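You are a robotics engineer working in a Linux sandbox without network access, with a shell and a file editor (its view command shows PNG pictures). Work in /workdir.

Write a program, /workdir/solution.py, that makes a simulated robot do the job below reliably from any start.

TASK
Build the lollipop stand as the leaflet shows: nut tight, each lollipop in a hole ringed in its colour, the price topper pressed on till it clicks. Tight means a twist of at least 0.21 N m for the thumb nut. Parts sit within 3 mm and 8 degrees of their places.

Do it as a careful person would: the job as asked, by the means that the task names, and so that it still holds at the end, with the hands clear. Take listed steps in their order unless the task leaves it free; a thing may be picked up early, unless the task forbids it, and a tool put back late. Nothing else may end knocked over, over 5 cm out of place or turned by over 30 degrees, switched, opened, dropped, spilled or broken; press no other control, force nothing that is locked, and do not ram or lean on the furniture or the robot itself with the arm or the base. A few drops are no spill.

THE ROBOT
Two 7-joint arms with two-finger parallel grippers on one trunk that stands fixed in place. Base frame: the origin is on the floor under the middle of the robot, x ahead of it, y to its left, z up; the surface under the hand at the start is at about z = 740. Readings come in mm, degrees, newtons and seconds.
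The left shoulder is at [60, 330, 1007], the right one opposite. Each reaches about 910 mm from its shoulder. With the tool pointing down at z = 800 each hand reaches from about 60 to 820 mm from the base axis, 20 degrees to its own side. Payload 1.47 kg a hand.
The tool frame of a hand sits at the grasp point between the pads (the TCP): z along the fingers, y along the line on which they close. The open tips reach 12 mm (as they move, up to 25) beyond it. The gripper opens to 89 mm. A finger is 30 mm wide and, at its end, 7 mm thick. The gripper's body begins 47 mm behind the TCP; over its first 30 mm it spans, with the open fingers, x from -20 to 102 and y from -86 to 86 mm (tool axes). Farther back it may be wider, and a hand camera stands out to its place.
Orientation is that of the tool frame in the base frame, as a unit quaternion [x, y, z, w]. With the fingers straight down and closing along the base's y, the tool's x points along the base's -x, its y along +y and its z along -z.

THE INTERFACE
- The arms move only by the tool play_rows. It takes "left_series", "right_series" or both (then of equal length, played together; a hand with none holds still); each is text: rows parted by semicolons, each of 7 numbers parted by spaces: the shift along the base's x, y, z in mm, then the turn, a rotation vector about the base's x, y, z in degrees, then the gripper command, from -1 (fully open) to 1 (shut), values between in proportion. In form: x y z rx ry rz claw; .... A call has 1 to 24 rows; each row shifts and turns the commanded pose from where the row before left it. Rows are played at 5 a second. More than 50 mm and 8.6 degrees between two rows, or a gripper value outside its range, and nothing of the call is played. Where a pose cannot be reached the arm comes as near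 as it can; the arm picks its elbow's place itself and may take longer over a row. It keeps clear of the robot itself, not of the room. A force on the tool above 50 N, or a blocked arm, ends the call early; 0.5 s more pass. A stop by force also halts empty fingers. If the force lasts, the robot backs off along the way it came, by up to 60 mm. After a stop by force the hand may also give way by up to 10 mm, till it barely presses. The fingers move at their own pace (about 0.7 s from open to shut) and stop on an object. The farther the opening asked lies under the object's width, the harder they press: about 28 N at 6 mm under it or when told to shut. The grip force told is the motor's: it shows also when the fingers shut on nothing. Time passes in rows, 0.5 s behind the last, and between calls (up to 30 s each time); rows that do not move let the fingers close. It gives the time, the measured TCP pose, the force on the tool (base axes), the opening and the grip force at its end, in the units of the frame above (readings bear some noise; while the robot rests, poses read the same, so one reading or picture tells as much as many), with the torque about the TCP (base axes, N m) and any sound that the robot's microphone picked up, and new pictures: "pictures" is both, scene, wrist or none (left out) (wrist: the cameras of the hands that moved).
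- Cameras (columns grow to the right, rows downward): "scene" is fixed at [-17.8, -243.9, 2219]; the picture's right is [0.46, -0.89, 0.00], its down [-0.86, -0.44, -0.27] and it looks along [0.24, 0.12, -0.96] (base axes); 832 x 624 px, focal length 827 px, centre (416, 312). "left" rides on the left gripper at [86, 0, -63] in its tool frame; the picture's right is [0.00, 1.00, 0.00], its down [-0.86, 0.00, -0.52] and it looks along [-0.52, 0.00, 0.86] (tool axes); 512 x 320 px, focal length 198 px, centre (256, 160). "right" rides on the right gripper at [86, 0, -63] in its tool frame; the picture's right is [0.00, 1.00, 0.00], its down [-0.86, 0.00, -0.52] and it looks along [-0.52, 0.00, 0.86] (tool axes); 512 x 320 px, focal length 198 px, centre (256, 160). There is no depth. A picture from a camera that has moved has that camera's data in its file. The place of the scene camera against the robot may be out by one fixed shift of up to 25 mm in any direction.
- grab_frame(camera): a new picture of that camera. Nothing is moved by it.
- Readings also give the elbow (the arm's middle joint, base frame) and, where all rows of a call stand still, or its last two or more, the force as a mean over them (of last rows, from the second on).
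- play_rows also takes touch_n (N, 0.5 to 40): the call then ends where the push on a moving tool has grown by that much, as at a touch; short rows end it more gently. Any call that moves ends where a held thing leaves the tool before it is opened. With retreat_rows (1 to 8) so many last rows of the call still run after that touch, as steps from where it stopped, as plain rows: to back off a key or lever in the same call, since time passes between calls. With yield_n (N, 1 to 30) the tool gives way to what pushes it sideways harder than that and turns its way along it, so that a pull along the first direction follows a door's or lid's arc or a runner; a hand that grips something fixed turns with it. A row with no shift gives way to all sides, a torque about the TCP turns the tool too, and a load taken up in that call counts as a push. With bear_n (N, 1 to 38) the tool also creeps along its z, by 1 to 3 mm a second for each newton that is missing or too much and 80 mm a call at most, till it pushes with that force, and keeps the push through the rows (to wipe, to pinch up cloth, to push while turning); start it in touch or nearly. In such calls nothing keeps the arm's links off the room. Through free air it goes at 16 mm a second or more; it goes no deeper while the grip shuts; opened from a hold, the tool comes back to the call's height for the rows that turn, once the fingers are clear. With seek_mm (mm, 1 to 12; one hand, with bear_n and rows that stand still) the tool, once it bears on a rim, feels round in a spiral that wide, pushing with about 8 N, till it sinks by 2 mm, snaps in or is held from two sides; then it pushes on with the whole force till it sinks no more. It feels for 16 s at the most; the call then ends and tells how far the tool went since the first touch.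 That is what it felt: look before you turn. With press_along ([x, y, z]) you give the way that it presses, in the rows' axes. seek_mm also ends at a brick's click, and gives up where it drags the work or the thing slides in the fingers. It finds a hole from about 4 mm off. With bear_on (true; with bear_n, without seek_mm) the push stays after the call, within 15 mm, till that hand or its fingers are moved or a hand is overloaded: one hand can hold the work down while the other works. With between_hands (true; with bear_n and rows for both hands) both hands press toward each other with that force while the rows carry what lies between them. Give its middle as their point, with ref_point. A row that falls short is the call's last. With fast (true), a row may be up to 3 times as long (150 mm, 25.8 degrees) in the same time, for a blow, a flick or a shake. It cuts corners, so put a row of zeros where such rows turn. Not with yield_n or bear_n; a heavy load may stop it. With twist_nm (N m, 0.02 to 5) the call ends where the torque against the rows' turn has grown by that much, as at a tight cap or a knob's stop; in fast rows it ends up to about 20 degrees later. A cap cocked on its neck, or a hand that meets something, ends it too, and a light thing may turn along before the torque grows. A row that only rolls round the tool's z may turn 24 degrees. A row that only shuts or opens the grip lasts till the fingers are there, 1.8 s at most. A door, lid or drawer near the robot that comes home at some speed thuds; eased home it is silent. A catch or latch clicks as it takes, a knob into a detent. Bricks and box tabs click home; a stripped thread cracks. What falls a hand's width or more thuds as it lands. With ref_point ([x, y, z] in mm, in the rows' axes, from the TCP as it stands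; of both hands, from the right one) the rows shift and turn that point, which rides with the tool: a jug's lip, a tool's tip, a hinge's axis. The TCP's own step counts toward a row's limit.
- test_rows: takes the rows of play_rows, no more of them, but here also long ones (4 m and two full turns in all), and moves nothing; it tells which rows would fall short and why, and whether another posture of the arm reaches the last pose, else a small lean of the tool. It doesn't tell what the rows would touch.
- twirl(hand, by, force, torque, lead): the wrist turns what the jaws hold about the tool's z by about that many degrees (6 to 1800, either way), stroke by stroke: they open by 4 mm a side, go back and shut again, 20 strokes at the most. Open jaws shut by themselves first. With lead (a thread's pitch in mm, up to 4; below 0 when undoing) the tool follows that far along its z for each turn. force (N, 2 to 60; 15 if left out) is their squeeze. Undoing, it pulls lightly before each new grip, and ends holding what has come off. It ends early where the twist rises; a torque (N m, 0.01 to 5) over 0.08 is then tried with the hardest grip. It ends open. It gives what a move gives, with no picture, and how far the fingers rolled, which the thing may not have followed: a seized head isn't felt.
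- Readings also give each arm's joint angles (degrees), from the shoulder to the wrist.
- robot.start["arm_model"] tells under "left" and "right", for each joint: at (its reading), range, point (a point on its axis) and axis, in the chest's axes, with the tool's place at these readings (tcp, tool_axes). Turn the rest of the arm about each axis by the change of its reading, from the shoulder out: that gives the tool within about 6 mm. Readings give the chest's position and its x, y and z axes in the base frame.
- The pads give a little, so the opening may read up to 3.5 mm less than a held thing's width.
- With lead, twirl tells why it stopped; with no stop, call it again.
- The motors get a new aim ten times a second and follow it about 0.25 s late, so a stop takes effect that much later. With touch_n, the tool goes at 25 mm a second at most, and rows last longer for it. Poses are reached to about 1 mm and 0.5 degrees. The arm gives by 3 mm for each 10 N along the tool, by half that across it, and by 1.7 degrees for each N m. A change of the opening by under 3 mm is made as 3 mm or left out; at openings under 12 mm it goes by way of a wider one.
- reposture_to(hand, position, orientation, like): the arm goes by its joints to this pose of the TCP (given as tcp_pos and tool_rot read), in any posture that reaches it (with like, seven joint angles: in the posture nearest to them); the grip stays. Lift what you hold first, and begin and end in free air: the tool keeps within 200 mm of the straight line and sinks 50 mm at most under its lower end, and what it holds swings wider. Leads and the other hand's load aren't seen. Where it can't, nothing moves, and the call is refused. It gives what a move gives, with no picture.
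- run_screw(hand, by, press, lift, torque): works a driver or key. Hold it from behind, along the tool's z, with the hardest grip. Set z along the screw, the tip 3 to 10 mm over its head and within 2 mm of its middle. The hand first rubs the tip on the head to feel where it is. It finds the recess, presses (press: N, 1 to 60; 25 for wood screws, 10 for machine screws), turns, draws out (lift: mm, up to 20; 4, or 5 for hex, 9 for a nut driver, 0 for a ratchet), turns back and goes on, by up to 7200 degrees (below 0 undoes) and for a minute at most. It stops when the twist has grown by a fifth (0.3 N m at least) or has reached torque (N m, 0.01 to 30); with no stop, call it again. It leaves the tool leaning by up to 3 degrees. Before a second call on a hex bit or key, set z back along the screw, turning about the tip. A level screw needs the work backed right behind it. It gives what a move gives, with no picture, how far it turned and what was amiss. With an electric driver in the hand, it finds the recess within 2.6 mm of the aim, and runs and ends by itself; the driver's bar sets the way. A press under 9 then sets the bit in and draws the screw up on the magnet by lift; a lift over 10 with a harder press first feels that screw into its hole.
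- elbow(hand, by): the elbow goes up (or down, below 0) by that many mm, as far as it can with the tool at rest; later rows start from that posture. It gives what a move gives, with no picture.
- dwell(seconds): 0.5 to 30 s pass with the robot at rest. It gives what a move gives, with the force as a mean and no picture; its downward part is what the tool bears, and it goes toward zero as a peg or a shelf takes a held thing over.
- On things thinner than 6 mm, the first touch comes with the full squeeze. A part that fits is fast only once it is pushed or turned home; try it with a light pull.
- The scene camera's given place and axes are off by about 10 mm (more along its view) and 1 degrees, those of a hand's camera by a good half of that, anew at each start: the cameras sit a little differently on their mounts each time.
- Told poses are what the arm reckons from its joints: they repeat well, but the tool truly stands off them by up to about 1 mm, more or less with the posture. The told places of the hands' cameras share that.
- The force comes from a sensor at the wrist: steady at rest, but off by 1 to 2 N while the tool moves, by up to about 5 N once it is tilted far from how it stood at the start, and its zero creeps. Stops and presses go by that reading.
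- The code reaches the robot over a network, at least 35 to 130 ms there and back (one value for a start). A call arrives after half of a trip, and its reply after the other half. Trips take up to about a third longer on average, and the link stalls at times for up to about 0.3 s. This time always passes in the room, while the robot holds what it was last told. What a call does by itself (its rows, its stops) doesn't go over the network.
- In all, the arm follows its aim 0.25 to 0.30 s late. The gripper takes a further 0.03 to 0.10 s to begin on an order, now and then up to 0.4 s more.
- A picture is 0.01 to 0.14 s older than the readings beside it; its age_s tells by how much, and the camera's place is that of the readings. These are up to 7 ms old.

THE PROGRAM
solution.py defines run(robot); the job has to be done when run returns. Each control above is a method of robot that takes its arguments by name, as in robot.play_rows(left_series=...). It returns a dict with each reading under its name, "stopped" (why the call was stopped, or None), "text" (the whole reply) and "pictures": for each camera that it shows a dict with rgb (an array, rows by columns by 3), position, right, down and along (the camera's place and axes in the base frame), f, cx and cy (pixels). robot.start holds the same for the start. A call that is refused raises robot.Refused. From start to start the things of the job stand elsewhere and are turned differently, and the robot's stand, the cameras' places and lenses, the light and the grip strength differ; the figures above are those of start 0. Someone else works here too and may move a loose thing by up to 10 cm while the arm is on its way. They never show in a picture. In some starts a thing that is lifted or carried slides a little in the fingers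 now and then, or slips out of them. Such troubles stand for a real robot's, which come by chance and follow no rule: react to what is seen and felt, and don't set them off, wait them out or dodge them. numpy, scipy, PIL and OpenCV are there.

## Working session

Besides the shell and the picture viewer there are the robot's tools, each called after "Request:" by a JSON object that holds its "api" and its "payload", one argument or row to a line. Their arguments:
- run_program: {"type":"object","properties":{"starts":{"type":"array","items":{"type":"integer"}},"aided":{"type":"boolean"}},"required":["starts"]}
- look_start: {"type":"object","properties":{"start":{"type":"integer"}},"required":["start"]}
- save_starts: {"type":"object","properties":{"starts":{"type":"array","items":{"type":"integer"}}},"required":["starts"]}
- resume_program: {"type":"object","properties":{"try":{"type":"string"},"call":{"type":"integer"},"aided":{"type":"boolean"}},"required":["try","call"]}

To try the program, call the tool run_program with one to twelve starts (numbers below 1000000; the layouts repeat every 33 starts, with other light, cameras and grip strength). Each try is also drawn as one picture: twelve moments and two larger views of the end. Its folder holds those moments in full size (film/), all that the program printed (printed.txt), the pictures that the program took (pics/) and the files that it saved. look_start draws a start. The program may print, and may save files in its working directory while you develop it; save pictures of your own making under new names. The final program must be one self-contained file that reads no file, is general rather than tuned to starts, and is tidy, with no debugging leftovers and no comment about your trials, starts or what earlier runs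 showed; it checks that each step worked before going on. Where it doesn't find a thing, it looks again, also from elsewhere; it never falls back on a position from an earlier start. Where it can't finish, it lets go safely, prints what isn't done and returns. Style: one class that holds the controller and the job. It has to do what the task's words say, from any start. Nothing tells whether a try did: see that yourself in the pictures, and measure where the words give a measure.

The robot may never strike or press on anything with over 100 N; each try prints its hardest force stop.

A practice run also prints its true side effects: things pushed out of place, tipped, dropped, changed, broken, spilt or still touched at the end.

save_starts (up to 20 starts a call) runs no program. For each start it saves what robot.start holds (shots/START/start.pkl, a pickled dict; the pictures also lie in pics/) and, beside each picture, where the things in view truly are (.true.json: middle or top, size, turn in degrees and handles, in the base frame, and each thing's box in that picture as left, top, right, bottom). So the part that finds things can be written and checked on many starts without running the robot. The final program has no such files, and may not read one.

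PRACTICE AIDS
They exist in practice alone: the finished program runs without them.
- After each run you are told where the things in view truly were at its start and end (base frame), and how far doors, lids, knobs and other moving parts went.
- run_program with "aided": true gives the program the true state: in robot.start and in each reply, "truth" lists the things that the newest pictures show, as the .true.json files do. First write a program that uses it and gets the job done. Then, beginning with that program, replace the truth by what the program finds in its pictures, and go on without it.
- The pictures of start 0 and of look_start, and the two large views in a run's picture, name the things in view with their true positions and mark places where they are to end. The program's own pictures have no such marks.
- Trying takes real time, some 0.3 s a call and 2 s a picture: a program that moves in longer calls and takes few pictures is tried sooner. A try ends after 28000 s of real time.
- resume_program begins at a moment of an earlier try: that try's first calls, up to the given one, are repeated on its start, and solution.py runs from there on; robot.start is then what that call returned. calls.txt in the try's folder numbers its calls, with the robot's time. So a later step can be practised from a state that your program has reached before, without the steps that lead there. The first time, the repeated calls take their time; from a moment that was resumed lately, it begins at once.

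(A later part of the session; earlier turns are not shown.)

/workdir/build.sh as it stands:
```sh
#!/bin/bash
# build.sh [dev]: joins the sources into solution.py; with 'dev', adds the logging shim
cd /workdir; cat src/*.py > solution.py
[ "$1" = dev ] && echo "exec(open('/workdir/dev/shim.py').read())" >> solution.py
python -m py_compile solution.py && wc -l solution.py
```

Request:
{"api": "run_program", "payload": {
  "starts": [170,191,196,162,138,139,140,141,142,143,144,146]
}}

```text
start 170: the program ran to its end; ended at 1408 s after 775 calls; force stops 0; side effects: none; picture: runs/050_start170/film.png
truly, at the start (base frame, mm): stand foot middle [531.0, 128.0, 828.0], turned -179.0 degrees; large tier middle [475.0, 319.0, 761.0], turned -85.0 degrees; small tier middle [297.0, 431.0, 759.0], turned -96.0 degrees; spacer middle [677.0, 431.0, 751.0], turned -90.0 degrees; spacer middle [612.0, 259.0, 751.0], turned -24.0 degrees; collar middle [315.0, 310.0, 744.0], turned -60.0 degrees; red lollipop middle [220.0, -200.0, 742.0], turned 78.0 degrees; red lollipop middle [296.0, -167.0, 748.0], turned 34.0 degrees; red lollipop middle [405.0, 52.0, 748.0], turned -16.0 degrees; red lollipop middle [652.0, -369.0, 748.0], turned -168.0 degrees; green lollipop middle [486.0, -376.0, 748.0], turned 90.0 degrees; green lollipop middle [702.0, -145.0, 748.0], turned -65.0 degrees; green lollipop middle [244.0, -271.0, 748.0], turned -23.0 degrees; green lollipop middle [594.0, -389.0, 759.0], turned 8.0 degrees; yellow lollipop middle [613.0, -152.0, 748.0], turned 9.0 degrees; yellow lollipop middle [383.0, -191.0, 748.0], turned 55.0 degrees
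truly, at the end (base frame, mm): large tier middle [530.0, 128.0, 799.0], turned -89.0 degrees; small tier middle [530.0, 128.0, 861.0], turned -89.0 degrees; collar middle [529.0, 128.0, 884.0], turned -60.0 degrees; red lollipop middle [453.0, 123.0, 829.0], turned -56.0 degrees; red lollipop middle [531.0, 51.0, 829.0], turned 15.0 degrees; red lollipop middle [529.0, 205.0, 829.0], turned 167.0 degrees; red lollipop middle [606.0, 127.0, 829.0], turned 91.0 degrees; green lollipop middle [590.0, 71.0, 829.0], turned 44.0 degrees; green lollipop middle [583.0, 183.0, 829.0], turned 135.0 degrees; green lollipop middle [474.0, 180.0, 829.0], turned 46.0 degrees; green lollipop middle [477.0, 72.0, 829.0], turned -50.0 degrees; yellow lollipop middle [502.0, 96.0, 893.0], turned -32.0 degrees; yellow lollipop middle [558.0, 101.0, 893.0], turned 63.0 degrees; yellow lollipop middle [501.0, 160.0, 893.0], turned -33.0 degrees; yellow lollipop middle [558.0, 160.0, 893.0], turned 29.0 degrees; thumb nut middle [529.0, 128.0, 896.0], turned 138.0 degrees
[396 pick] Setback: the green has slipped out of the right hand.
[505 hand_over] Setback: the green has slipped out of the left hand.
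The stand is built.
calls 775 t 1407.8 cpu 86 stack 8 planted 12 tight True

start 191: the program ran to its end; ended at 1408 s after 769 calls; force stops 0; side effects: none; picture: runs/050_start191/film.png
truly, at the start (base frame, mm): stand foot middle [394.0, 3.0, 828.0], turned 40.0 degrees; large tier middle [552.0, 213.0, 761.0], turned 0.0 degrees; small tier middle [353.0, 456.0, 759.0], turned 118.0 degrees; spacer middle [566.0, 480.0, 751.0], turned 21.0 degrees; spacer middle [364.0, 184.0, 751.0], turned -119.0 degrees; collar middle [614.0, 374.0, 744.0], turned 114.0 degrees; red lollipop middle [437.0, -479.0, 748.0], turned -16.0 degrees; red lollipop middle [714.0, -191.0, 748.0], turned -107.0 degrees; red lollipop middle [599.0, -484.0, 748.0], turned -50.0 degrees; red lollipop middle [370.0, -304.0, 748.0], turned 88.0 degrees; green lollipop middle [327.0, -305.0, 761.0], turned 143.0 degrees; green lollipop middle [489.0, -321.0, 764.0], turned -145.0 degrees; green lollipop middle [325.0, -248.0, 748.0], turned 119.0 degrees; green lollipop middle [588.0, -112.0, 748.0], turned -102.0 degrees; yellow lollipop middle [375.0, -171.0, 748.0], turned 58.0 degrees; yellow lollipop middle [228.0, -276.0, 744.0], turned 103.0 degrees
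truly, at the end (base frame, mm): stand foot middle [394.0, 3.0, 828.0], turned 40.0 degrees; large tier middle [394.0, 3.0, 799.0], turned 38.0 degrees; small tier middle [394.0, 3.0, 861.0], turned 130.0 degrees; collar middle [395.0, 4.0, 884.0], turned 111.0 degrees; red lollipop middle [441.0, -58.0, 829.0], turned 45.0 degrees; red lollipop middle [455.0, 50.0, 829.0], turned 124.0 degrees; red lollipop middle [333.0, -43.0, 829.0], turned -44.0 degrees; red lollipop middle [343.0, 69.0, 829.0], turned -157.0 degrees; green lollipop middle [318.0, 12.0, 829.0], turned 177.0 degrees; green lollipop middle [388.0, -74.0, 829.0], turned 4.0 degrees; green lollipop middle [403.0, 81.0, 829.0], turned 166.0 degrees; green lollipop middle [471.0, -6.0, 829.0], turned 75.0 degrees; yellow lollipop middle [395.0, 48.0, 893.0], turned 47.0 degrees; yellow lollipop middle [436.0, 1.0, 893.0], turned -161.0 degrees; yellow lollipop middle [388.0, -35.0, 893.0], turned 34.0 degrees; yellow lollipop middle [355.0, 9.0, 893.0], turned -48.0 degrees
[643 hand_over] Setback: the yellow has slipped out of the left hand.
The stand is built.
calls 769 t 1408.2 cpu 87 stack 8 planted 12 tight True

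start 196: the program ran to its end; ended at 1378 s after 706 calls; force stops 0; side effects: none; picture: runs/050_start196/film.png
truly, at the start (base frame, mm): stand foot middle [530.0, 203.0, 828.0], turned -180.0 degrees; large tier middle [553.0, 421.0, 761.0], turned 95.0 degrees; small tier middle [348.0, 520.0, 759.0], turned -174.0 degrees; spacer middle [610.0, 690.0, 751.0], turned 71.0 degrees; spacer middle [394.0, 636.0, 751.0], turned 2.0 degrees; collar middle [321.0, 252.0, 744.0], turned 154.0 degrees; red lollipop middle [355.0, -49.0, 748.0], turned 28.0 degrees; red lollipop middle [662.0, -287.0, 748.0], turned -154.0 degrees; red lollipop middle [248.0, -234.0, 748.0], turned 142.0 degrees; red lollipop middle [282.0, -286.0, 748.0], turned 67.0 degrees; green lollipop middle [580.0, -132.0, 748.0], turned -86.0 degrees; green lollipop middle [234.0, 138.0, 745.0], turned 107.0 degrees; green lollipop middle [496.0, 90.0, 748.0], turned -50.0 degrees; green lollipop middle [571.0, 15.0, 748.0], turned 129.0 degrees; yellow lollipop middle [368.0, 108.0, 748.0], turned -112.0 degrees; yellow lollipop middle [300.0, 46.0, 748.0], turned -114.0 degrees
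truly, at the end (base frame, mm): large tier middle [610.0, 206.0, 799.0], turned 89.0 degrees; small tier middle [610.0, 206.0, 860.0], turned 177.0 degrees; collar middle [609.0, 206.0, 884.0], turned 150.0 degrees; red lollipop middle [605.0, 123.0, 829.0], turned -1.0 degrees; red lollipop middle [611.0, 283.0, 829.0], turned 177.0 degrees; red lollipop middle [526.0, 205.0, 829.0], turned 121.0 degrees; red lollipop middle [688.0, 205.0, 829.0], turned 94.0 degrees; green lollipop middle [664.0, 151.0, 829.0], turned -13.0 degrees; green lollipop middle [559.0, 264.0, 829.0], turned -149.0 degrees; green lollipop middle [550.0, 153.0, 829.0], turned -29.0 degrees; green lollipop middle [669.0, 264.0, 829.0], turned 137.0 degrees; yellow lollipop middle [581.0, 180.0, 893.0], turned -12.0 degrees; yellow lollipop middle [644.0, 236.0, 893.0], turned 19.0 degrees; yellow lollipop middle [641.0, 174.0, 893.0], turned -17.0 degrees; yellow lollipop middle [583.0, 240.0, 893.0], turned -10.0 degrees; thumb nut middle [610.0, 206.0, 896.0], turned -152.0 degrees
[63 pick] Setback: the large tier has slipped out of the left hand.
[125 thread] Setback: the small tier has slipped out of the left hand.
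The stand is built.
calls 706 t 1377.5 cpu 79 stack 8 planted 12 tight True

start 162: the program ran to its end; ended at 1277 s after 731 calls; force stops 0; side effects: none; picture: runs/050_start162/film.png
truly, at the start (base frame, mm): stand foot middle [455.0, 46.0, 828.0], turned -95.0 degrees; large tier middle [471.0, 295.0, 761.0], turned 2.0 degrees; small tier middle [468.0, 566.0, 759.0], turned 171.0 degrees; spacer middle [745.0, 410.0, 751.0], turned 15.0 degrees; spacer middle [569.0, 503.0, 751.0], turned 64.0 degrees; collar middle [479.0, -63.0, 744.0], turned -6.0 degrees; red lollipop middle [494.0, -465.0, 748.0], turned 121.0 degrees; red lollipop middle [465.0, -422.0, 748.0], turned -68.0 degrees; red lollipop middle [680.0, -157.0, 748.0], turned -63.0 degrees; red lollipop middle [353.0, -245.0, 748.0], turned -152.0 degrees; green lollipop middle [575.0, -132.0, 748.0], turned 63.0 degrees; green lollipop middle [355.0, -173.0, 748.0], turned 34.0 degrees; green lollipop middle [479.0, -99.0, 748.0], turned 70.0 degrees; green lollipop middle [650.0, -215.0, 748.0], turned -72.0 degrees; yellow lollipop middle [309.0, 6.0, 748.0], turned -118.0 degrees; yellow lollipop middle [691.0, -326.0, 748.0], turned 24.0 degrees
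truly, at the end (base frame, mm): stand foot middle [455.0, 46.0, 828.0], turned -95.0 degrees; large tier middle [456.0, 46.0, 799.0], turned -5.0 degrees; small tier middle [456.0, 46.0, 861.0], turned 175.0 degrees; collar middle [456.0, 46.0, 884.0], turned -6.0 degrees; red lollipop middle [450.0, -31.0, 829.0], turned -65.0 degrees; red lollipop middle [379.0, 53.0, 829.0], turned -33.0 degrees; red lollipop middle [534.0, 39.0, 829.0], turned 71.0 degrees; red lollipop middle [462.0, 123.0, 829.0], turned 167.0 degrees; green lollipop middle [515.0, 95.0, 829.0], turned 137.0 degrees; green lollipop middle [402.0, 109.0, 829.0], turned -150.0 degrees; green lollipop middle [507.0, -12.0, 829.0], turned 16.0 degrees; green lollipop middle [397.0, -4.0, 829.0], turned -36.0 degrees; yellow lollipop middle [481.0, 17.0, 893.0], turned 42.0 degrees; yellow lollipop middle [488.0, 69.0, 893.0], turned 157.0 degrees; yellow lollipop middle [431.0, 81.0, 893.0], turned -22.0 degrees; yellow lollipop middle [426.0, 21.0, 893.0], turned -173.0 degrees
[424 pick] Setback: the fingers met something on their way to the green.
The stand is built.
calls 731 t 1277.0 cpu 83 stack 8 planted 12 tight True

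start 138: the program ran to its end; ended at 1431 s after 768 calls; force stops 0; side effects: none; picture: runs/050_start138/film.png
truly, at the start (base frame, mm): stand foot middle [610.0, -72.0, 828.0], turned 66.0 degrees; large tier middle [583.0, 175.0, 761.0], turned -114.0 degrees; small tier middle [365.0, 100.0, 759.0], turned -114.0 degrees; spacer middle [376.0, 214.0, 751.0], turned -77.0 degrees; spacer middle [642.0, 333.0, 751.0], turned 108.0 degrees; collar middle [386.0, -144.0, 744.0], turned 89.0 degrees; red lollipop middle [325.0, -433.0, 748.0], turned -28.0 degrees; red lollipop middle [554.0, -209.0, 755.0], turned -171.0 degrees; red lollipop middle [641.0, -217.0, 748.0], turned -167.0 degrees; red lollipop middle [729.0, -526.0, 748.0], turned -102.0 degrees; green lollipop middle [496.0, -361.0, 748.0], turned -121.0 degrees; green lollipop middle [365.0, -544.0, 748.0], turned -124.0 degrees; green lollipop middle [437.0, -227.0, 748.0], turned -124.0 degrees; green lollipop middle [381.0, -333.0, 748.0], turned -57.0 degrees; yellow lollipop middle [468.0, -549.0, 748.0], turned -31.0 degrees; yellow lollipop middle [622.0, -345.0, 748.0], turned 105.0 degrees
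truly, at the end (base frame, mm): large tier middle [561.0, -59.0, 799.0], turned -113.0 degrees; small tier middle [561.0, -59.0, 861.0], turned -113.0 degrees; collar middle [561.0, -58.0, 884.0], turned 89.0 degrees; red lollipop middle [631.0, -89.0, 829.0], turned 67.0 degrees; red lollipop middle [489.0, -30.0, 829.0], turned -126.0 degrees; red lollipop middle [591.0, 12.0, 829.0], turned 149.0 degrees; red lollipop middle [531.0, -130.0, 829.0], turned -30.0 degrees; green lollipop middle [485.0, -93.0, 829.0], turned -52.0 degrees; green lollipop middle [632.0, -30.0, 829.0], turned 106.0 degrees; green lollipop middle [531.0, 14.0, 829.0], turned -174.0 degrees; green lollipop middle [590.0, -131.0, 829.0], turned 15.0 degrees; yellow lollipop middle [525.0, -74.0, 893.0], turned -44.0 degrees; yellow lollipop middle [578.0, -95.0, 893.0], turned -44.0 degrees; yellow lollipop middle [546.0, -19.0, 893.0], turned -46.0 degrees; yellow lollipop middle [601.0, -39.0, 893.0], turned -16.0 degrees; thumb nut middle [561.0, -59.0, 896.0], turned 65.0 degrees
The stand is built.
calls 768 t 1431.1 cpu 96 stack 8 planted 12 tight True

start 139: the program ran to its end; ended at 1598 s after 876 calls; force stops 0; side effects: none; picture: runs/050_start139/film.png
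truly, at the start (base frame, mm): stand foot middle [495.0, 8.0, 828.0], turned 56.0 degrees; large tier middle [770.0, 426.0, 761.0], turned 39.0 degrees; small tier middle [351.0, 261.0, 759.0], turned 79.0 degrees; spacer middle [498.0, 277.0, 751.0], turned -151.0 degrees; spacer middle [337.0, 496.0, 751.0], turned 107.0 degrees; collar middle [360.0, 98.0, 744.0], turned -15.0 degrees; red lollipop middle [294.0, -238.0, 748.0], turned -117.0 degrees; red lollipop middle [535.0, -246.0, 748.0], turned 162.0 degrees; red lollipop middle [536.0, -276.0, 748.0], turned 145.0 degrees; red lollipop middle [697.0, -322.0, 748.0], turned -51.0 degrees; green lollipop middle [309.0, -485.0, 748.0], turned -27.0 degrees; green lollipop middle [317.0, -2.0, 748.0], turned 149.0 degrees; green lollipop middle [433.0, -270.0, 748.0], turned -61.0 degrees; green lollipop middle [338.0, -61.0, 748.0], turned 18.0 degrees; yellow lollipop middle [300.0, -414.0, 748.0], turned -70.0 degrees; yellow lollipop middle [284.0, -325.0, 748.0], turned -14.0 degrees
truly, at the end (base frame, mm): stand foot middle [494.0, -1.0, 828.0], turned 57.0 degrees; large tier middle [494.0, -1.0, 799.0], turned 57.0 degrees; small tier middle [494.0, -2.0, 861.0], turned 56.0 degrees; collar middle [493.0, -2.0, 884.0], turned -14.0 degrees; red lollipop middle [452.0, -65.0, 829.0], turned -28.0 degrees; red lollipop middle [564.0, -47.0, 829.0], turned 62.0 degrees; red lollipop middle [430.0, 41.0, 829.0], turned -134.0 degrees; red lollipop middle [538.0, 62.0, 829.0], turned 149.0 degrees; green lollipop middle [419.0, -18.0, 829.0], turned 50.0 degrees; green lollipop middle [507.0, -77.0, 829.0], turned 13.0 degrees; green lollipop middle [575.0, 18.0, 829.0], turned 122.0 degrees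; green lollipop middle [482.0, 74.0, 829.0], turned -168.0 degrees; yellow lollipop middle [500.0, -40.0, 893.0], turned -9.0 degrees; yellow lollipop middle [531.0, 8.0, 893.0], turned 30.0 degrees; yellow lollipop middle [455.0, -8.0, 893.0], turned -55.0 degrees; yellow lollipop middle [483.0, 40.0, 893.0], turned 75.0 degrees
[309 plant] Setback: the red ring is not where it was.
The stand is built.
calls 876 t 1597.7 cpu 105 stack 8 planted 12 tight True

start 140: the program ran to its end; ended at 1349 s after 728 calls; force stops 0; side effects: none; picture: runs/050_start140/film.png
truly, at the start (base frame, mm): stand foot middle [421.0, 141.0, 828.0], turned 26.0 degrees; large tier middle [423.0, 432.0, 761.0], turned -155.0 degrees; small tier middle [451.0, 690.0, 759.0], turned 34.0 degrees; spacer middle [731.0, 603.0, 751.0], turned 77.0 degrees; spacer middle [662.0, 510.0, 751.0], turned 85.0 degrees; collar middle [583.0, 134.0, 744.0], turned -59.0 degrees; red lollipop middle [448.0, -98.0, 748.0], turned -97.0 degrees; red lollipop middle [652.0, -149.0, 748.0], turned -165.0 degrees; red lollipop middle [648.0, -74.0, 748.0], turned 99.0 degrees; red lollipop middle [586.0, -288.0, 748.0], turned 144.0 degrees; green lollipop middle [440.0, -304.0, 748.0], turned 106.0 degrees; green lollipop middle [358.0, -296.0, 748.0], turned -133.0 degrees; green lollipop middle [603.0, 59.0, 748.0], turned -81.0 degrees; green lollipop middle [632.0, -205.0, 762.0], turned 86.0 degrees; yellow lollipop middle [261.0, -107.0, 748.0], turned -161.0 degrees; yellow lollipop middle [599.0, -13.0, 748.0], turned 173.0 degrees
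truly, at the end (base frame, mm): stand foot middle [421.0, 141.0, 828.0], turned 26.0 degrees; large tier middle [421.0, 142.0, 799.0], turned -156.0 degrees; small tier middle [421.0, 141.0, 861.0], turned 24.0 degrees; collar middle [422.0, 142.0, 884.0], turned -59.0 degrees; red lollipop middle [389.0, 212.0, 829.0], turned -172.0 degrees; red lollipop middle [454.0, 72.0, 829.0], turned 13.0 degrees; red lollipop middle [351.0, 110.0, 829.0], turned -44.0 degrees; red lollipop middle [494.0, 174.0, 829.0], turned 128.0 degrees; green lollipop middle [493.0, 115.0, 829.0], turned 56.0 degrees; green lollipop middle [448.0, 213.0, 829.0], turned 160.0 degrees; green lollipop middle [349.0, 170.0, 829.0], turned -118.0 degrees; green lollipop middle [393.0, 67.0, 829.0], turned -29.0 degrees; yellow lollipop middle [433.0, 182.0, 893.0], turned 63.0 degrees; yellow lollipop middle [462.0, 129.0, 893.0], turned -28.0 degrees; yellow lollipop middle [384.0, 160.0, 893.0], turned 18.0 degrees; yellow lollipop middle [404.0, 104.0, 893.0], turned 44.0 degrees
[140 pick] Setback: the fingers did not close on the nut.
[570 pick] Setback: the yellow has slipped out of the right hand.
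The stand is built.
calls 728 t 1349.0 cpu 88 stack 8 planted 12 tight True

start 141: the program ran to its end; ended at 1205 s after 682 calls; force stops 0; side effects: none; picture: runs/050_start141/film.png
truly, at the start (base frame, mm): stand foot middle [540.0, 204.0, 828.0], turned 156.0 degrees; large tier middle [500.0, 444.0, 761.0], turned -78.0 degrees; small tier middle [312.0, 571.0, 759.0], turned 178.0 degrees; spacer middle [678.0, 531.0, 751.0], turned -110.0 degrees; spacer middle [301.0, 700.0, 751.0], turned -158.0 degrees; collar middle [408.0, 295.0, 744.0], turned -67.0 degrees; red lollipop middle [350.0, 150.0, 748.0], turned 174.0 degrees; red lollipop middle [275.0, -73.0, 748.0], turned -127.0 degrees; red lollipop middle [324.0, -83.0, 748.0], turned 157.0 degrees; red lollipop middle [333.0, -3.0, 748.0], turned 61.0 degrees; green lollipop middle [550.0, -274.0, 748.0], turned 113.0 degrees; green lollipop middle [576.0, -314.0, 748.0], turned -97.0 degrees; green lollipop middle [646.0, -96.0, 748.0], turned -121.0 degrees; green lollipop middle [697.0, -71.0, 748.0], turned -131.0 degrees; yellow lollipop middle [297.0, 186.0, 748.0], turned 4.0 degrees; yellow lollipop middle [284.0, -278.0, 748.0], turned -172.0 degrees
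truly, at the end (base frame, mm): large tier middle [541.0, 204.0, 799.0], turned -114.0 degrees; small tier middle [540.0, 204.0, 861.0], turned 156.0 degrees; collar middle [540.0, 203.0, 884.0], turned -66.0 degrees; red lollipop middle [510.0, 133.0, 829.0], turned -27.0 degrees; red lollipop middle [572.0, 273.0, 829.0], turned 156.0 degrees; red lollipop middle [471.0, 235.0, 829.0], turned -118.0 degrees; red lollipop middle [614.0, 171.0, 829.0], turned 76.0 degrees; green lollipop middle [512.0, 275.0, 829.0], turned -162.0 degrees; green lollipop middle [612.0, 234.0, 829.0], turned 120.0 degrees; green lollipop middle [469.0, 176.0, 829.0], turned -59.0 degrees; green lollipop middle [569.0, 130.0, 829.0], turned 17.0 degrees; yellow lollipop middle [500.0, 184.0, 893.0], turned 166.0 degrees; yellow lollipop middle [524.0, 239.0, 893.0], turned 156.0 degrees; yellow lollipop middle [554.0, 161.0, 893.0], turned 134.0 degrees; yellow lollipop middle [578.0, 215.0, 893.0], turned 166.0 degrees; thumb nut middle [540.0, 204.0, 896.0], turned -6.0 degrees
[27 pick] Setback: the fingers did not close on the spacer.
The stand is built.
calls 682 t 1204.8 cpu 65 stack 8 planted 12 tight True

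start 142: the program ran to its end; ended at 1365 s after 696 calls; force stops 0; side effects: none; picture: runs/050_start142/film.png
truly, at the start (base frame, mm): stand foot middle [470.0, 150.0, 828.0], turned -90.0 degrees; large tier middle [451.0, 374.0, 761.0], turned 85.0 degrees; small tier middle [408.0, 631.0, 759.0], turned -37.0 degrees; spacer middle [594.0, 286.0, 751.0], turned 63.0 degrees; spacer middle [643.0, 455.0, 751.0], turned -37.0 degrees; collar middle [346.0, 142.0, 744.0], turned -11.0 degrees; red lollipop middle [240.0, 40.0, 748.0], turned -14.0 degrees; red lollipop middle [621.0, 10.0, 748.0], turned -135.0 degrees; red lollipop middle [699.0, -250.0, 748.0], turned -46.0 degrees; red lollipop middle [402.0, -304.0, 748.0], turned 65.0 degrees; green lollipop middle [497.0, -361.0, 748.0], turned 76.0 degrees; green lollipop middle [424.0, -146.0, 748.0], turned 92.0 degrees; green lollipop middle [466.0, 18.0, 748.0], turned 9.0 degrees; green lollipop middle [571.0, -364.0, 748.0], turned -152.0 degrees; yellow lollipop middle [362.0, 61.0, 748.0], turned 53.0 degrees; yellow lollipop middle [730.0, -320.0, 748.0], turned -136.0 degrees
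truly, at the end (base frame, mm): stand foot middle [470.0, 150.0, 828.0], turned -90.0 degrees; large tier middle [470.0, 150.0, 799.0], turned 90.0 degrees; small tier middle [470.0, 150.0, 861.0], turned -1.0 degrees; spacer middle [470.0, 149.0, 831.0], turned 63.0 degrees; collar middle [470.0, 149.0, 884.0], turned -30.0 degrees; red lollipop middle [547.0, 150.0, 829.0], turned 100.0 degrees; red lollipop middle [471.0, 226.0, 829.0], turned 179.0 degrees; red lollipop middle [470.0, 73.0, 829.0], turned 6.0 degrees; red lollipop middle [390.0, 150.0, 829.0], turned -107.0 degrees; green lollipop middle [414.0, 92.0, 829.0], turned -47.0 degrees; green lollipop middle [524.0, 95.0, 829.0], turned 45.0 degrees; green lollipop middle [410.0, 206.0, 829.0], turned -135.0 degrees; green lollipop middle [526.0, 205.0, 829.0], turned 135.0 degrees; yellow lollipop middle [496.0, 179.0, 893.0], turned 74.0 degrees; yellow lollipop middle [442.0, 182.0, 893.0], turned -30.0 degrees; yellow lollipop middle [500.0, 124.0, 893.0], turned -14.0 degrees
The stand is built.
calls 696 t 1364.5 cpu 83 stack 8 planted 12 tight True

start 143: the program ran to its end; ended at 1326 s after 716 calls; force stops 0; side effects: none; picture: runs/050_start143/film.png
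truly, at the start (base frame, mm): stand foot middle [434.0, 199.0, 828.0], turned -138.0 degrees; large tier middle [498.0, 527.0, 761.0], turned 24.0 degrees; small tier middle [271.0, 452.0, 759.0], turned 68.0 degrees; spacer middle [555.0, 702.0, 751.0], turned -98.0 degrees; spacer middle [570.0, 327.0, 751.0], turned 79.0 degrees; collar middle [606.0, 140.0, 744.0], turned -176.0 degrees; red lollipop middle [576.0, -329.0, 748.0], turned -163.0 degrees; red lollipop middle [685.0, -159.0, 748.0], turned -129.0 degrees; red lollipop middle [565.0, -272.0, 748.0], turned 134.0 degrees; red lollipop middle [396.0, -291.0, 748.0], turned -100.0 degrees; green lollipop middle [333.0, -298.0, 748.0], turned -123.0 degrees; green lollipop middle [401.0, 85.0, 748.0], turned -82.0 degrees; green lollipop middle [435.0, -307.0, 748.0], turned -68.0 degrees; green lollipop middle [507.0, -281.0, 748.0], turned -49.0 degrees; yellow lollipop middle [564.0, 64.0, 748.0], turned 13.0 degrees; yellow lollipop middle [628.0, -270.0, 748.0], turned -75.0 degrees
truly, at the end (base frame, mm): stand foot middle [434.0, 199.0, 828.0], turned -138.0 degrees; large tier middle [434.0, 200.0, 799.0], turned 42.0 degrees; small tier middle [434.0, 199.0, 861.0], turned 42.0 degrees; collar middle [434.0, 199.0, 884.0], turned -176.0 degrees; red lollipop middle [491.0, 251.0, 829.0], turned 134.0 degrees; red lollipop middle [486.0, 143.0, 829.0], turned 42.0 degrees; red lollipop middle [382.0, 256.0, 829.0], turned 142.0 degrees; red lollipop middle [377.0, 148.0, 829.0], turned -23.0 degrees; green lollipop middle [436.0, 276.0, 829.0], turned 174.0 degrees; green lollipop middle [357.0, 202.0, 829.0], turned -99.0 degrees; green lollipop middle [430.0, 123.0, 829.0], turned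 15.0 degrees; green lollipop middle [511.0, 196.0, 829.0], turned 99.0 degrees; yellow lollipop middle [389.0, 198.0, 893.0], turned 149.0 degrees; yellow lollipop middle [477.0, 200.0, 893.0], turned 21.0 degrees; yellow lollipop middle [429.0, 160.0, 893.0], turned 52.0 degrees; yellow lollipop middle [433.0, 244.0, 893.0], turned 62.0 degrees
The stand is built.
calls 716 t 1325.7 cpu 78 stack 8 planted 12 tight True

start 144: the program ran to its end; ended at 1386 s after 760 calls; force stops 0; side effects: none; picture: runs/050_start144/film.png
truly, at the start (base frame, mm): stand foot middle [569.0, 62.0, 828.0], turned -76.0 degrees; large tier middle [574.0, 278.0, 761.0], turned 88.0 degrees; small tier middle [767.0, 401.0, 759.0], turned -133.0 degrees; spacer middle [644.0, 469.0, 751.0], turned -43.0 degrees; spacer middle [674.0, 548.0, 751.0], turned -91.0 degrees; collar middle [362.0, 70.0, 744.0], turned -150.0 degrees; red lollipop middle [556.0, -446.0, 750.0], turned -11.0 degrees; red lollipop middle [405.0, -68.0, 748.0], turned 166.0 degrees; red lollipop middle [405.0, -150.0, 748.0], turned -19.0 degrees; red lollipop middle [613.0, -192.0, 748.0], turned 73.0 degrees; green lollipop middle [415.0, -481.0, 748.0], turned 171.0 degrees; green lollipop middle [593.0, -34.0, 754.0], turned 1.0 degrees; green lollipop middle [511.0, -83.0, 748.0], turned -174.0 degrees; green lollipop middle [643.0, -252.0, 748.0], turned -109.0 degrees; yellow lollipop middle [675.0, -138.0, 748.0], turned 25.0 degrees; yellow lollipop middle [590.0, -116.0, 748.0], turned 134.0 degrees
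truly, at the end (base frame, mm): stand foot middle [569.0, 62.0, 828.0], turned -76.0 degrees; large tier middle [569.0, 62.0, 799.0], turned 105.0 degrees; small tier middle [569.0, 61.0, 861.0], turned -166.0 degrees; collar middle [568.0, 61.0, 884.0], turned -150.0 degrees; red lollipop middle [591.0, -18.0, 829.0], turned 27.0 degrees; red lollipop middle [546.0, 135.0, 829.0], turned 179.0 degrees; red lollipop middle [494.0, 43.0, 829.0], turned -60.0 degrees; red lollipop middle [643.0, 81.0, 829.0], turned 101.0 degrees; green lollipop middle [605.0, 129.0, 829.0], turned 149.0 degrees; green lollipop middle [635.0, 22.0, 829.0], turned 64.0 degrees; green lollipop middle [532.0, -7.0, 829.0], turned -31.0 degrees; green lollipop middle [500.0, 99.0, 829.0], turned 29.0 degrees; yellow lollipop middle [591.0, 94.0, 893.0], turned 30.0 degrees; yellow lollipop middle [535.0, 81.0, 893.0], turned -31.0 degrees; yellow lollipop middle [606.0, 36.0, 893.0], turned -12.0 degrees; yellow lollipop middle [548.0, 21.0, 893.0], turned -130.0 degrees
[85 pick] Setback: the spacer has slipped out of the left hand.
[591 plant] Setback: the yellow has slipped out of the left hand.
The stand is built.
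calls 760 t 1386.1 cpu 92 stack 8 planted 12 tight True

start 146: the program ran to its end; ended at 1264 s after 697 calls; force stops 0; side effects: none; picture: runs/050_start146/film.png
truly, at the start (base frame, mm): stand foot middle [488.0, 81.0, 828.0], turned -30.0 degrees; large tier middle [521.0, 403.0, 761.0], turned -92.0 degrees; small tier middle [385.0, 633.0, 759.0], turned 39.0 degrees; spacer middle [752.0, 440.0, 751.0], turned 0.0 degrees; spacer middle [306.0, 283.0, 751.0], turned 5.0 degrees; collar middle [561.0, 250.0, 744.0], turned 140.0 degrees; red lollipop middle [476.0, -335.0, 748.0], turned 174.0 degrees; red lollipop middle [323.0, -94.0, 748.0], turned -91.0 degrees; red lollipop middle [686.0, -266.0, 748.0], turned 137.0 degrees; red lollipop middle [278.0, -51.0, 748.0], turned 138.0 degrees; green lollipop middle [244.0, 46.0, 748.0], turned -10.0 degrees; green lollipop middle [379.0, -342.0, 748.0], turned -29.0 degrees; green lollipop middle [522.0, -348.0, 748.0], turned -112.0 degrees; green lollipop middle [601.0, -30.0, 748.0], turned -9.0 degrees; yellow lollipop middle [610.0, -93.0, 748.0], turned -62.0 degrees; yellow lollipop middle [647.0, -178.0, 748.0], turned -5.0 degrees
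truly, at the end (base frame, mm): stand foot middle [488.0, 81.0, 828.0], turned -30.0 degrees; large tier middle [488.0, 82.0, 799.0], turned -121.0 degrees; small tier middle [488.0, 82.0, 861.0], turned 59.0 degrees; collar middle [489.0, 81.0, 884.0], turned 140.0 degrees; red lollipop middle [419.0, 123.0, 829.0], turned 118.0 degrees; red lollipop middle [449.0, 16.0, 829.0], turned -31.0 degrees; red lollipop middle [528.0, 148.0, 829.0], turned 142.0 degrees; red lollipop middle [554.0, 42.0, 829.0], turned 61.0 degrees; green lollipop middle [565.0, 101.0, 829.0], turned 165.0 degrees; green lollipop middle [467.0, 156.0, 829.0], turned -158.0 degrees; green lollipop middle [504.0, 6.0, 829.0], turned 8.0 degrees; green lollipop middle [413.0, 65.0, 829.0], turned -46.0 degrees; yellow lollipop middle [526.0, 94.0, 893.0], turned 46.0 degrees; yellow lollipop middle [450.0, 75.0, 893.0], turned -28.0 degrees; yellow lollipop middle [475.0, 123.0, 893.0], turned 74.0 degrees; yellow lollipop middle [494.0, 43.0, 893.0], turned 32.0 degrees
The stand is built.
calls 697 t 1264.2 cpu 68 stack 8 planted 12 tight True
```

```bash
cd /workdir; grep "=> check_stand\|=> sight_stand\|^# \|SETBACK" runs/050_start139/log.txt | cut -c1-130 | sed -n 14,70p; ./lg 050_start139 282 312 | cut -c1-210; ./lg 050_start162 416 425 | cut -c1-200
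```

```text
# thread small tier 102 (0,-12,12) @101
   => sight_stand foot[494.1   8.3 740. ] yaw55.5 s0.97 (foot[494.1   8.3 740. ] yaw55.5 s0.97,large tier[494.1   8.3 778. ] yaw55
   => check_stand large tier[494.1   8.3 778. ] yaw55.3 s0.00 cpu0.0
   => check_stand small tier[494.1   8.3 842. ] yaw55.3 s0.00 cpu0.0
# thread collar 140 (0,-10,10) @120
   => sight_stand foot[494.1   8.3 740. ] yaw55.5 s0.97 (large tier[494.1   8.3 778. ] yaw55.3 s0.00,small tier[494.1   8.3 842. ]
   => check_stand small tier[494.1   8.3 842. ] yaw55.3 s0.00 cpu0.0
   => check_stand small tier[494.1   8.3 842. ] yaw55.3 s0.00 cpu0.0
# thread nut 149 (0) @140
   => sight_stand foot[494.1   8.3 740. ] yaw55.5 s0.97 (large tier[494.1   8.3 778. ] yaw55.3 s0.00,small tier[494.1   8.3 842. ]
   => check_stand small tier[494.1   8.3 842. ] yaw55.3 s0.00 cpu0.0
   => check_stand small tier[494.1   8.3 842. ] yaw55.3 s0.00 cpu0.0
# plant red @161
# plant red @194
# plant red @229
# plant red @280
!! SETBACK the red ring is not where it was
# free_hands @309
# survey @320
# plant red @344
   => sight_stand foot[493.5  -1.4 740. ] yaw55.5 s0.97 (large tier[493.5  -1.4 778. ] yaw56.4 s0.00,small tier[493.5  -1.4 842. ]
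# plant red @389
# plant green @425
# plant green @462
# plant green @501
# plant green @540
   => sight_stand foot[493.9  -1.3 740. ] yaw55.5 s0.97 (large tier[493.9  -1.3 778. ] yaw56.5 s0.00,small tier[493.9  -1.3 842. ]
# plant yellow @590
# plant yellow @628
# plant yellow @665
# plant yellow @718
# crown @778
   => check_stand small tier[493.9  -1.3 842. ] yaw56.1 s0.00 cpu0.0
# free_hands @858
# survey @863
# free_hands @869
 283 634.1 r16 l [306.0,558.6,1040.0] g38.0 F[-0.8,0.2,0.2] 
 285 638.2 r13 [pic] r [531.5,-282.6,843.6] g44.0 F[0.5,-0.2,-0.7] 
 286 639.3 r1 r [531.5,-282.7,843.4] g26.0 F[0.6,-0.3,-0.7] 
 287 640.3 r1 r [530.8,-282.7,800.4] g26.0 F[0.6,-0.2,-0.8] 
 288 642.3 r7 touch_n=5 r [530.3,-282.2,768.0] g26.0 F[0.6,0.0,-0.8] 
 289 643.1 r1 touch_n=5 r [530.1,-282.1,767.1] g26.0 F[0.6,-0.2,-0.8] 
 290 644.3 r1 r [530.0,-282.1,767.2] g4.0 F[0.5,-0.2,-0.8] 
 291 645.3 r2 r [530.4,-281.7,778.9] g4.0 F[0.6,-0.3,-1.1] 
 292 646.7 r3 r [529.7,-281.5,841.8] g4.0 F[0.6,-0.1,-1.1] 
 => pick ['red[-43.5 0. 14.3] az0 el8 s0.72'] cpu0.4
## hand_over right -20 pose([ 5.1 0. -14.1] lean[ 0. 160. 0.] yaw-180) @292
 293 648.0 elbow r0 by=300 r [529.6,-281.6,841.6] g4.0 F[0.6,-0.2,-1.0] right hand out of reach, approached as far as the arm can: row 1
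 295 652.2 r15 r [554.0,208.3,851.1] g4.0 F[1.0,-0.3,-1.2] 
 297 656.0 r11 l [516.5,275.7,912.2] g44.8 F[-0.1,0.2,-0.2] 
 298 657.0 r2 [pic] l [516.6,275.6,912.2] g44.8 F[0.0,0.3,-0.4] r [554.7,207.7,851.5] g4.0 F[1.1,-0.8,-1.5] 
 299 657.8 r1 l [518.5,273.9,905.8] g44.8 F[-0.7,0.2,0.0] 
 300 660.0 r8 touch_n=4 l [531.0,258.1,875.6] g44.8 F[-0.3,0.3,0.1] 
 301 661.0 r1 l [531.0,258.2,875.6] g24.8 F[-0.1,0.7,0.3] 
 302 662.2 r1 r [554.7,207.6,851.4] g26.0 F[1.0,-0.9,-1.5] 
 303 664.2 r3 r [567.8,179.5,901.8] g26.0 F[1.0,-0.7,-1.4] 
 304 665.5 elbow r0 by=300 r [565.9,181.8,902.4] g26.0 F[0.7,-0.5,-0.7] right hand out of reach, approached as far as the arm can: row 1
 306 671.2 r19 r [311.0,-560.6,1040.7] g26.0 F[0.6,0.0,-0.5] 
 => hand_over ['red[ 0. 0. 15.] az180 el70 s0.72'] cpu1.3
 308 675.1 r16 [pic] l [418.7,53.4,921.1] g24.8 F[-0.4,0.3,-0.2] 
## aim_stick left [427.5 43.2 794. ] [[ 0.9 -0. 0.3]
 [-0. -1. -0. ]
 [ 0.3 0. -0.9]] @308
 309 677.1 r3 [pic] l [435.3,63.0,908.6] g24.8 F[-0.4,0.0,-0.4] 
 => aim_stick hole [427.5 43.2 794. ] tip [-29.2 0.8 93.2] head [ 0.2 0. 16.1] cpu0.1
!! SETBACK the red ring is not where it was
# free_hands @309
 310 679.0 r6 l [434.5,62.7,1020.9] g24.8 F[-0.3,0.2,-0.4] 
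 311 680.8 r1 r [310.5,-561.3,1040.7] g40.8 F[0.5,-0.2,-0.9] 
## lay_down left @311
 416 803.2 r2 l [395.5,-5.0,899.2] g24.8 F[-0.4,0.2,0.1] 
 417 805.6 r11 touch_n=3 l [395.8,-5.7,882.6] g24.8 F[-0.2,0.4,0.8] T
 418 806.6 r1 l [395.8,-5.7,882.6] g38.0 F[0.1,0.3,0.3] 
 419 808.0 r4 [pic] l [395.5,-5.2,927.8] g38.0 F[0.2,0.0,0.3] 
# plant green @419
## pick green[ 604.3 -149.2 752.5] az152 el-7 s0.70 grasp(left [ 566.5 -129.5 766.5] lean[0. 0. 0.] yaw152 o26 w4.0 c2.8) @419
 421 813.0 r15 [pic] l [562.0,-130.0,841.5] g43.9 F[0.3,0.3,0.1] 
 422 814.0 r1 l [562.0,-130.0,841.6] g26.0 F[0.3,-0.1,0.2] 
 423 815.6 r1 l [562.3,-130.5,799.9] g26.0 F[0.0,0.2,0.3] 
 424 817.4 r7 touch_n=5 l [563.8,-131.1,779.4] g26.0 F[0.5,0.3,0.6] T
!! SETBACK the fingers met something on their way to the green
# free_hands @424
 425 819.2 r1 l [563.5,-131.0,778.7] g41.2 F[0.1,0.1,0.5] 
```

```bash
cd /workdir && ./build.sh && python tmp/lint.py; wc solution.py; tail -5 solution.py; ls runs | tail -14; cat tmp/ends.py; cat tmp/t10.py
```

```text
2275 solution.py
unused method __init__
undefined set()
undefined self set()
max len 135 7
red 6; yellow 8; green 2; wood 11; table 3; ground 3; pale 7; black 4; dark 4; stick 2; white 2;   2275  14536 115138 solution.py
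        print("Not done: " + "; ".join(self.undone()) + "." if self.undone() else "The stand is built.")


def run(robot):
    StandBuilder(robot).build()
049_start163
049_start169
050_start138
050_start139
050_start140
050_start141
050_start142
050_start143
050_start144
050_start146
050_start162
050_start170
050_start191
050_start196
import glob,cv2,numpy as np,json,sys,re
feet={78:(569,62),79:(593,-77),81:(497,-27),82:(521,18),83:(431,122),85:(499,187),86:(408,-49),87:(419,107),88:(504,85),89:(438,183),90:(553,66),94:(418,129)}
ims=[]
for s,(x,y) in feet.items():
    d=f'/workdir/runs/034_start{s}'
    best=None
    for f in sorted(glob.glob(d+'/pics/*_[lr]*.png'),key=lambda f:int(f.split('/')[-1].split('_')[0]))[-12:]:
        p=json.load(open(f.replace('.png','.json'))); R=np.array([p['right'],p['down'],p['along']])
        l=R@(np.array([x,y,890])-p['position'])
        if l[2]<150: continue
        c=np.array([p['cx'],p['cy']])+p['f']*l[:2]/l[2]; r=p['f']*125/l[2]
        sc=-max(abs(c[0]-256)+r-256,0)-max(abs(c[1]-140)+r-140,0)-abs(l[2]-260)/20
        if best is None or sc>best[0]: best=(sc,f,c,r)
    _,f,c,r=best; k=190/r
    im=cv2.warpAffine(cv2.imread(f),np.array([[k,0,190-k*c[0]],[0,k,190-k*c[1]]]),(380,380),flags=cv2.INTER_CUBIC)
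    cv2.putText(im,str(s),(5,22),0,0.8,(255,255,255),2); ims.append(im)
cv2.imwrite('/workdir/tmp/a.png',np.vstack([np.hstack(ims[i:i+4]) for i in (0,4,8)]))
exec(open('/workdir/tmp/t1.py').read())
feet={93:(569,110),92:(394,3),80:(488,81),91:(508,79),69:(597,-23),77:(434,199)}
for s,(x,y) in feet.items():
    run=f'032_start{s}'; B=plain_builder(run)
    ns=sorted({int(f.split('/')[-1].split('_')[0]) for f in glob.glob(run_dir(run)+'/pics/*_[lr]*.png')})[-6:]
    V=plain_views(B,run,ns)
    fits=[fit([altered(make_thing('topper',vec(x,y,TABLE+STUD+3),turn(a*UP),V),slack=vec(30,30,30,5,5,30))],(10,7,5,3,2)) for a in range(0,180,20)]
    t=max(fits,key=lambda t:t.support)
    print(s,'socket off seat',(t.place-vec(x,y,TABLE+STUD)).round(1),'tilt %.1f'%np.degrees(np.arccos(t.rot[2,2])),'support %.2f'%t.support)
```

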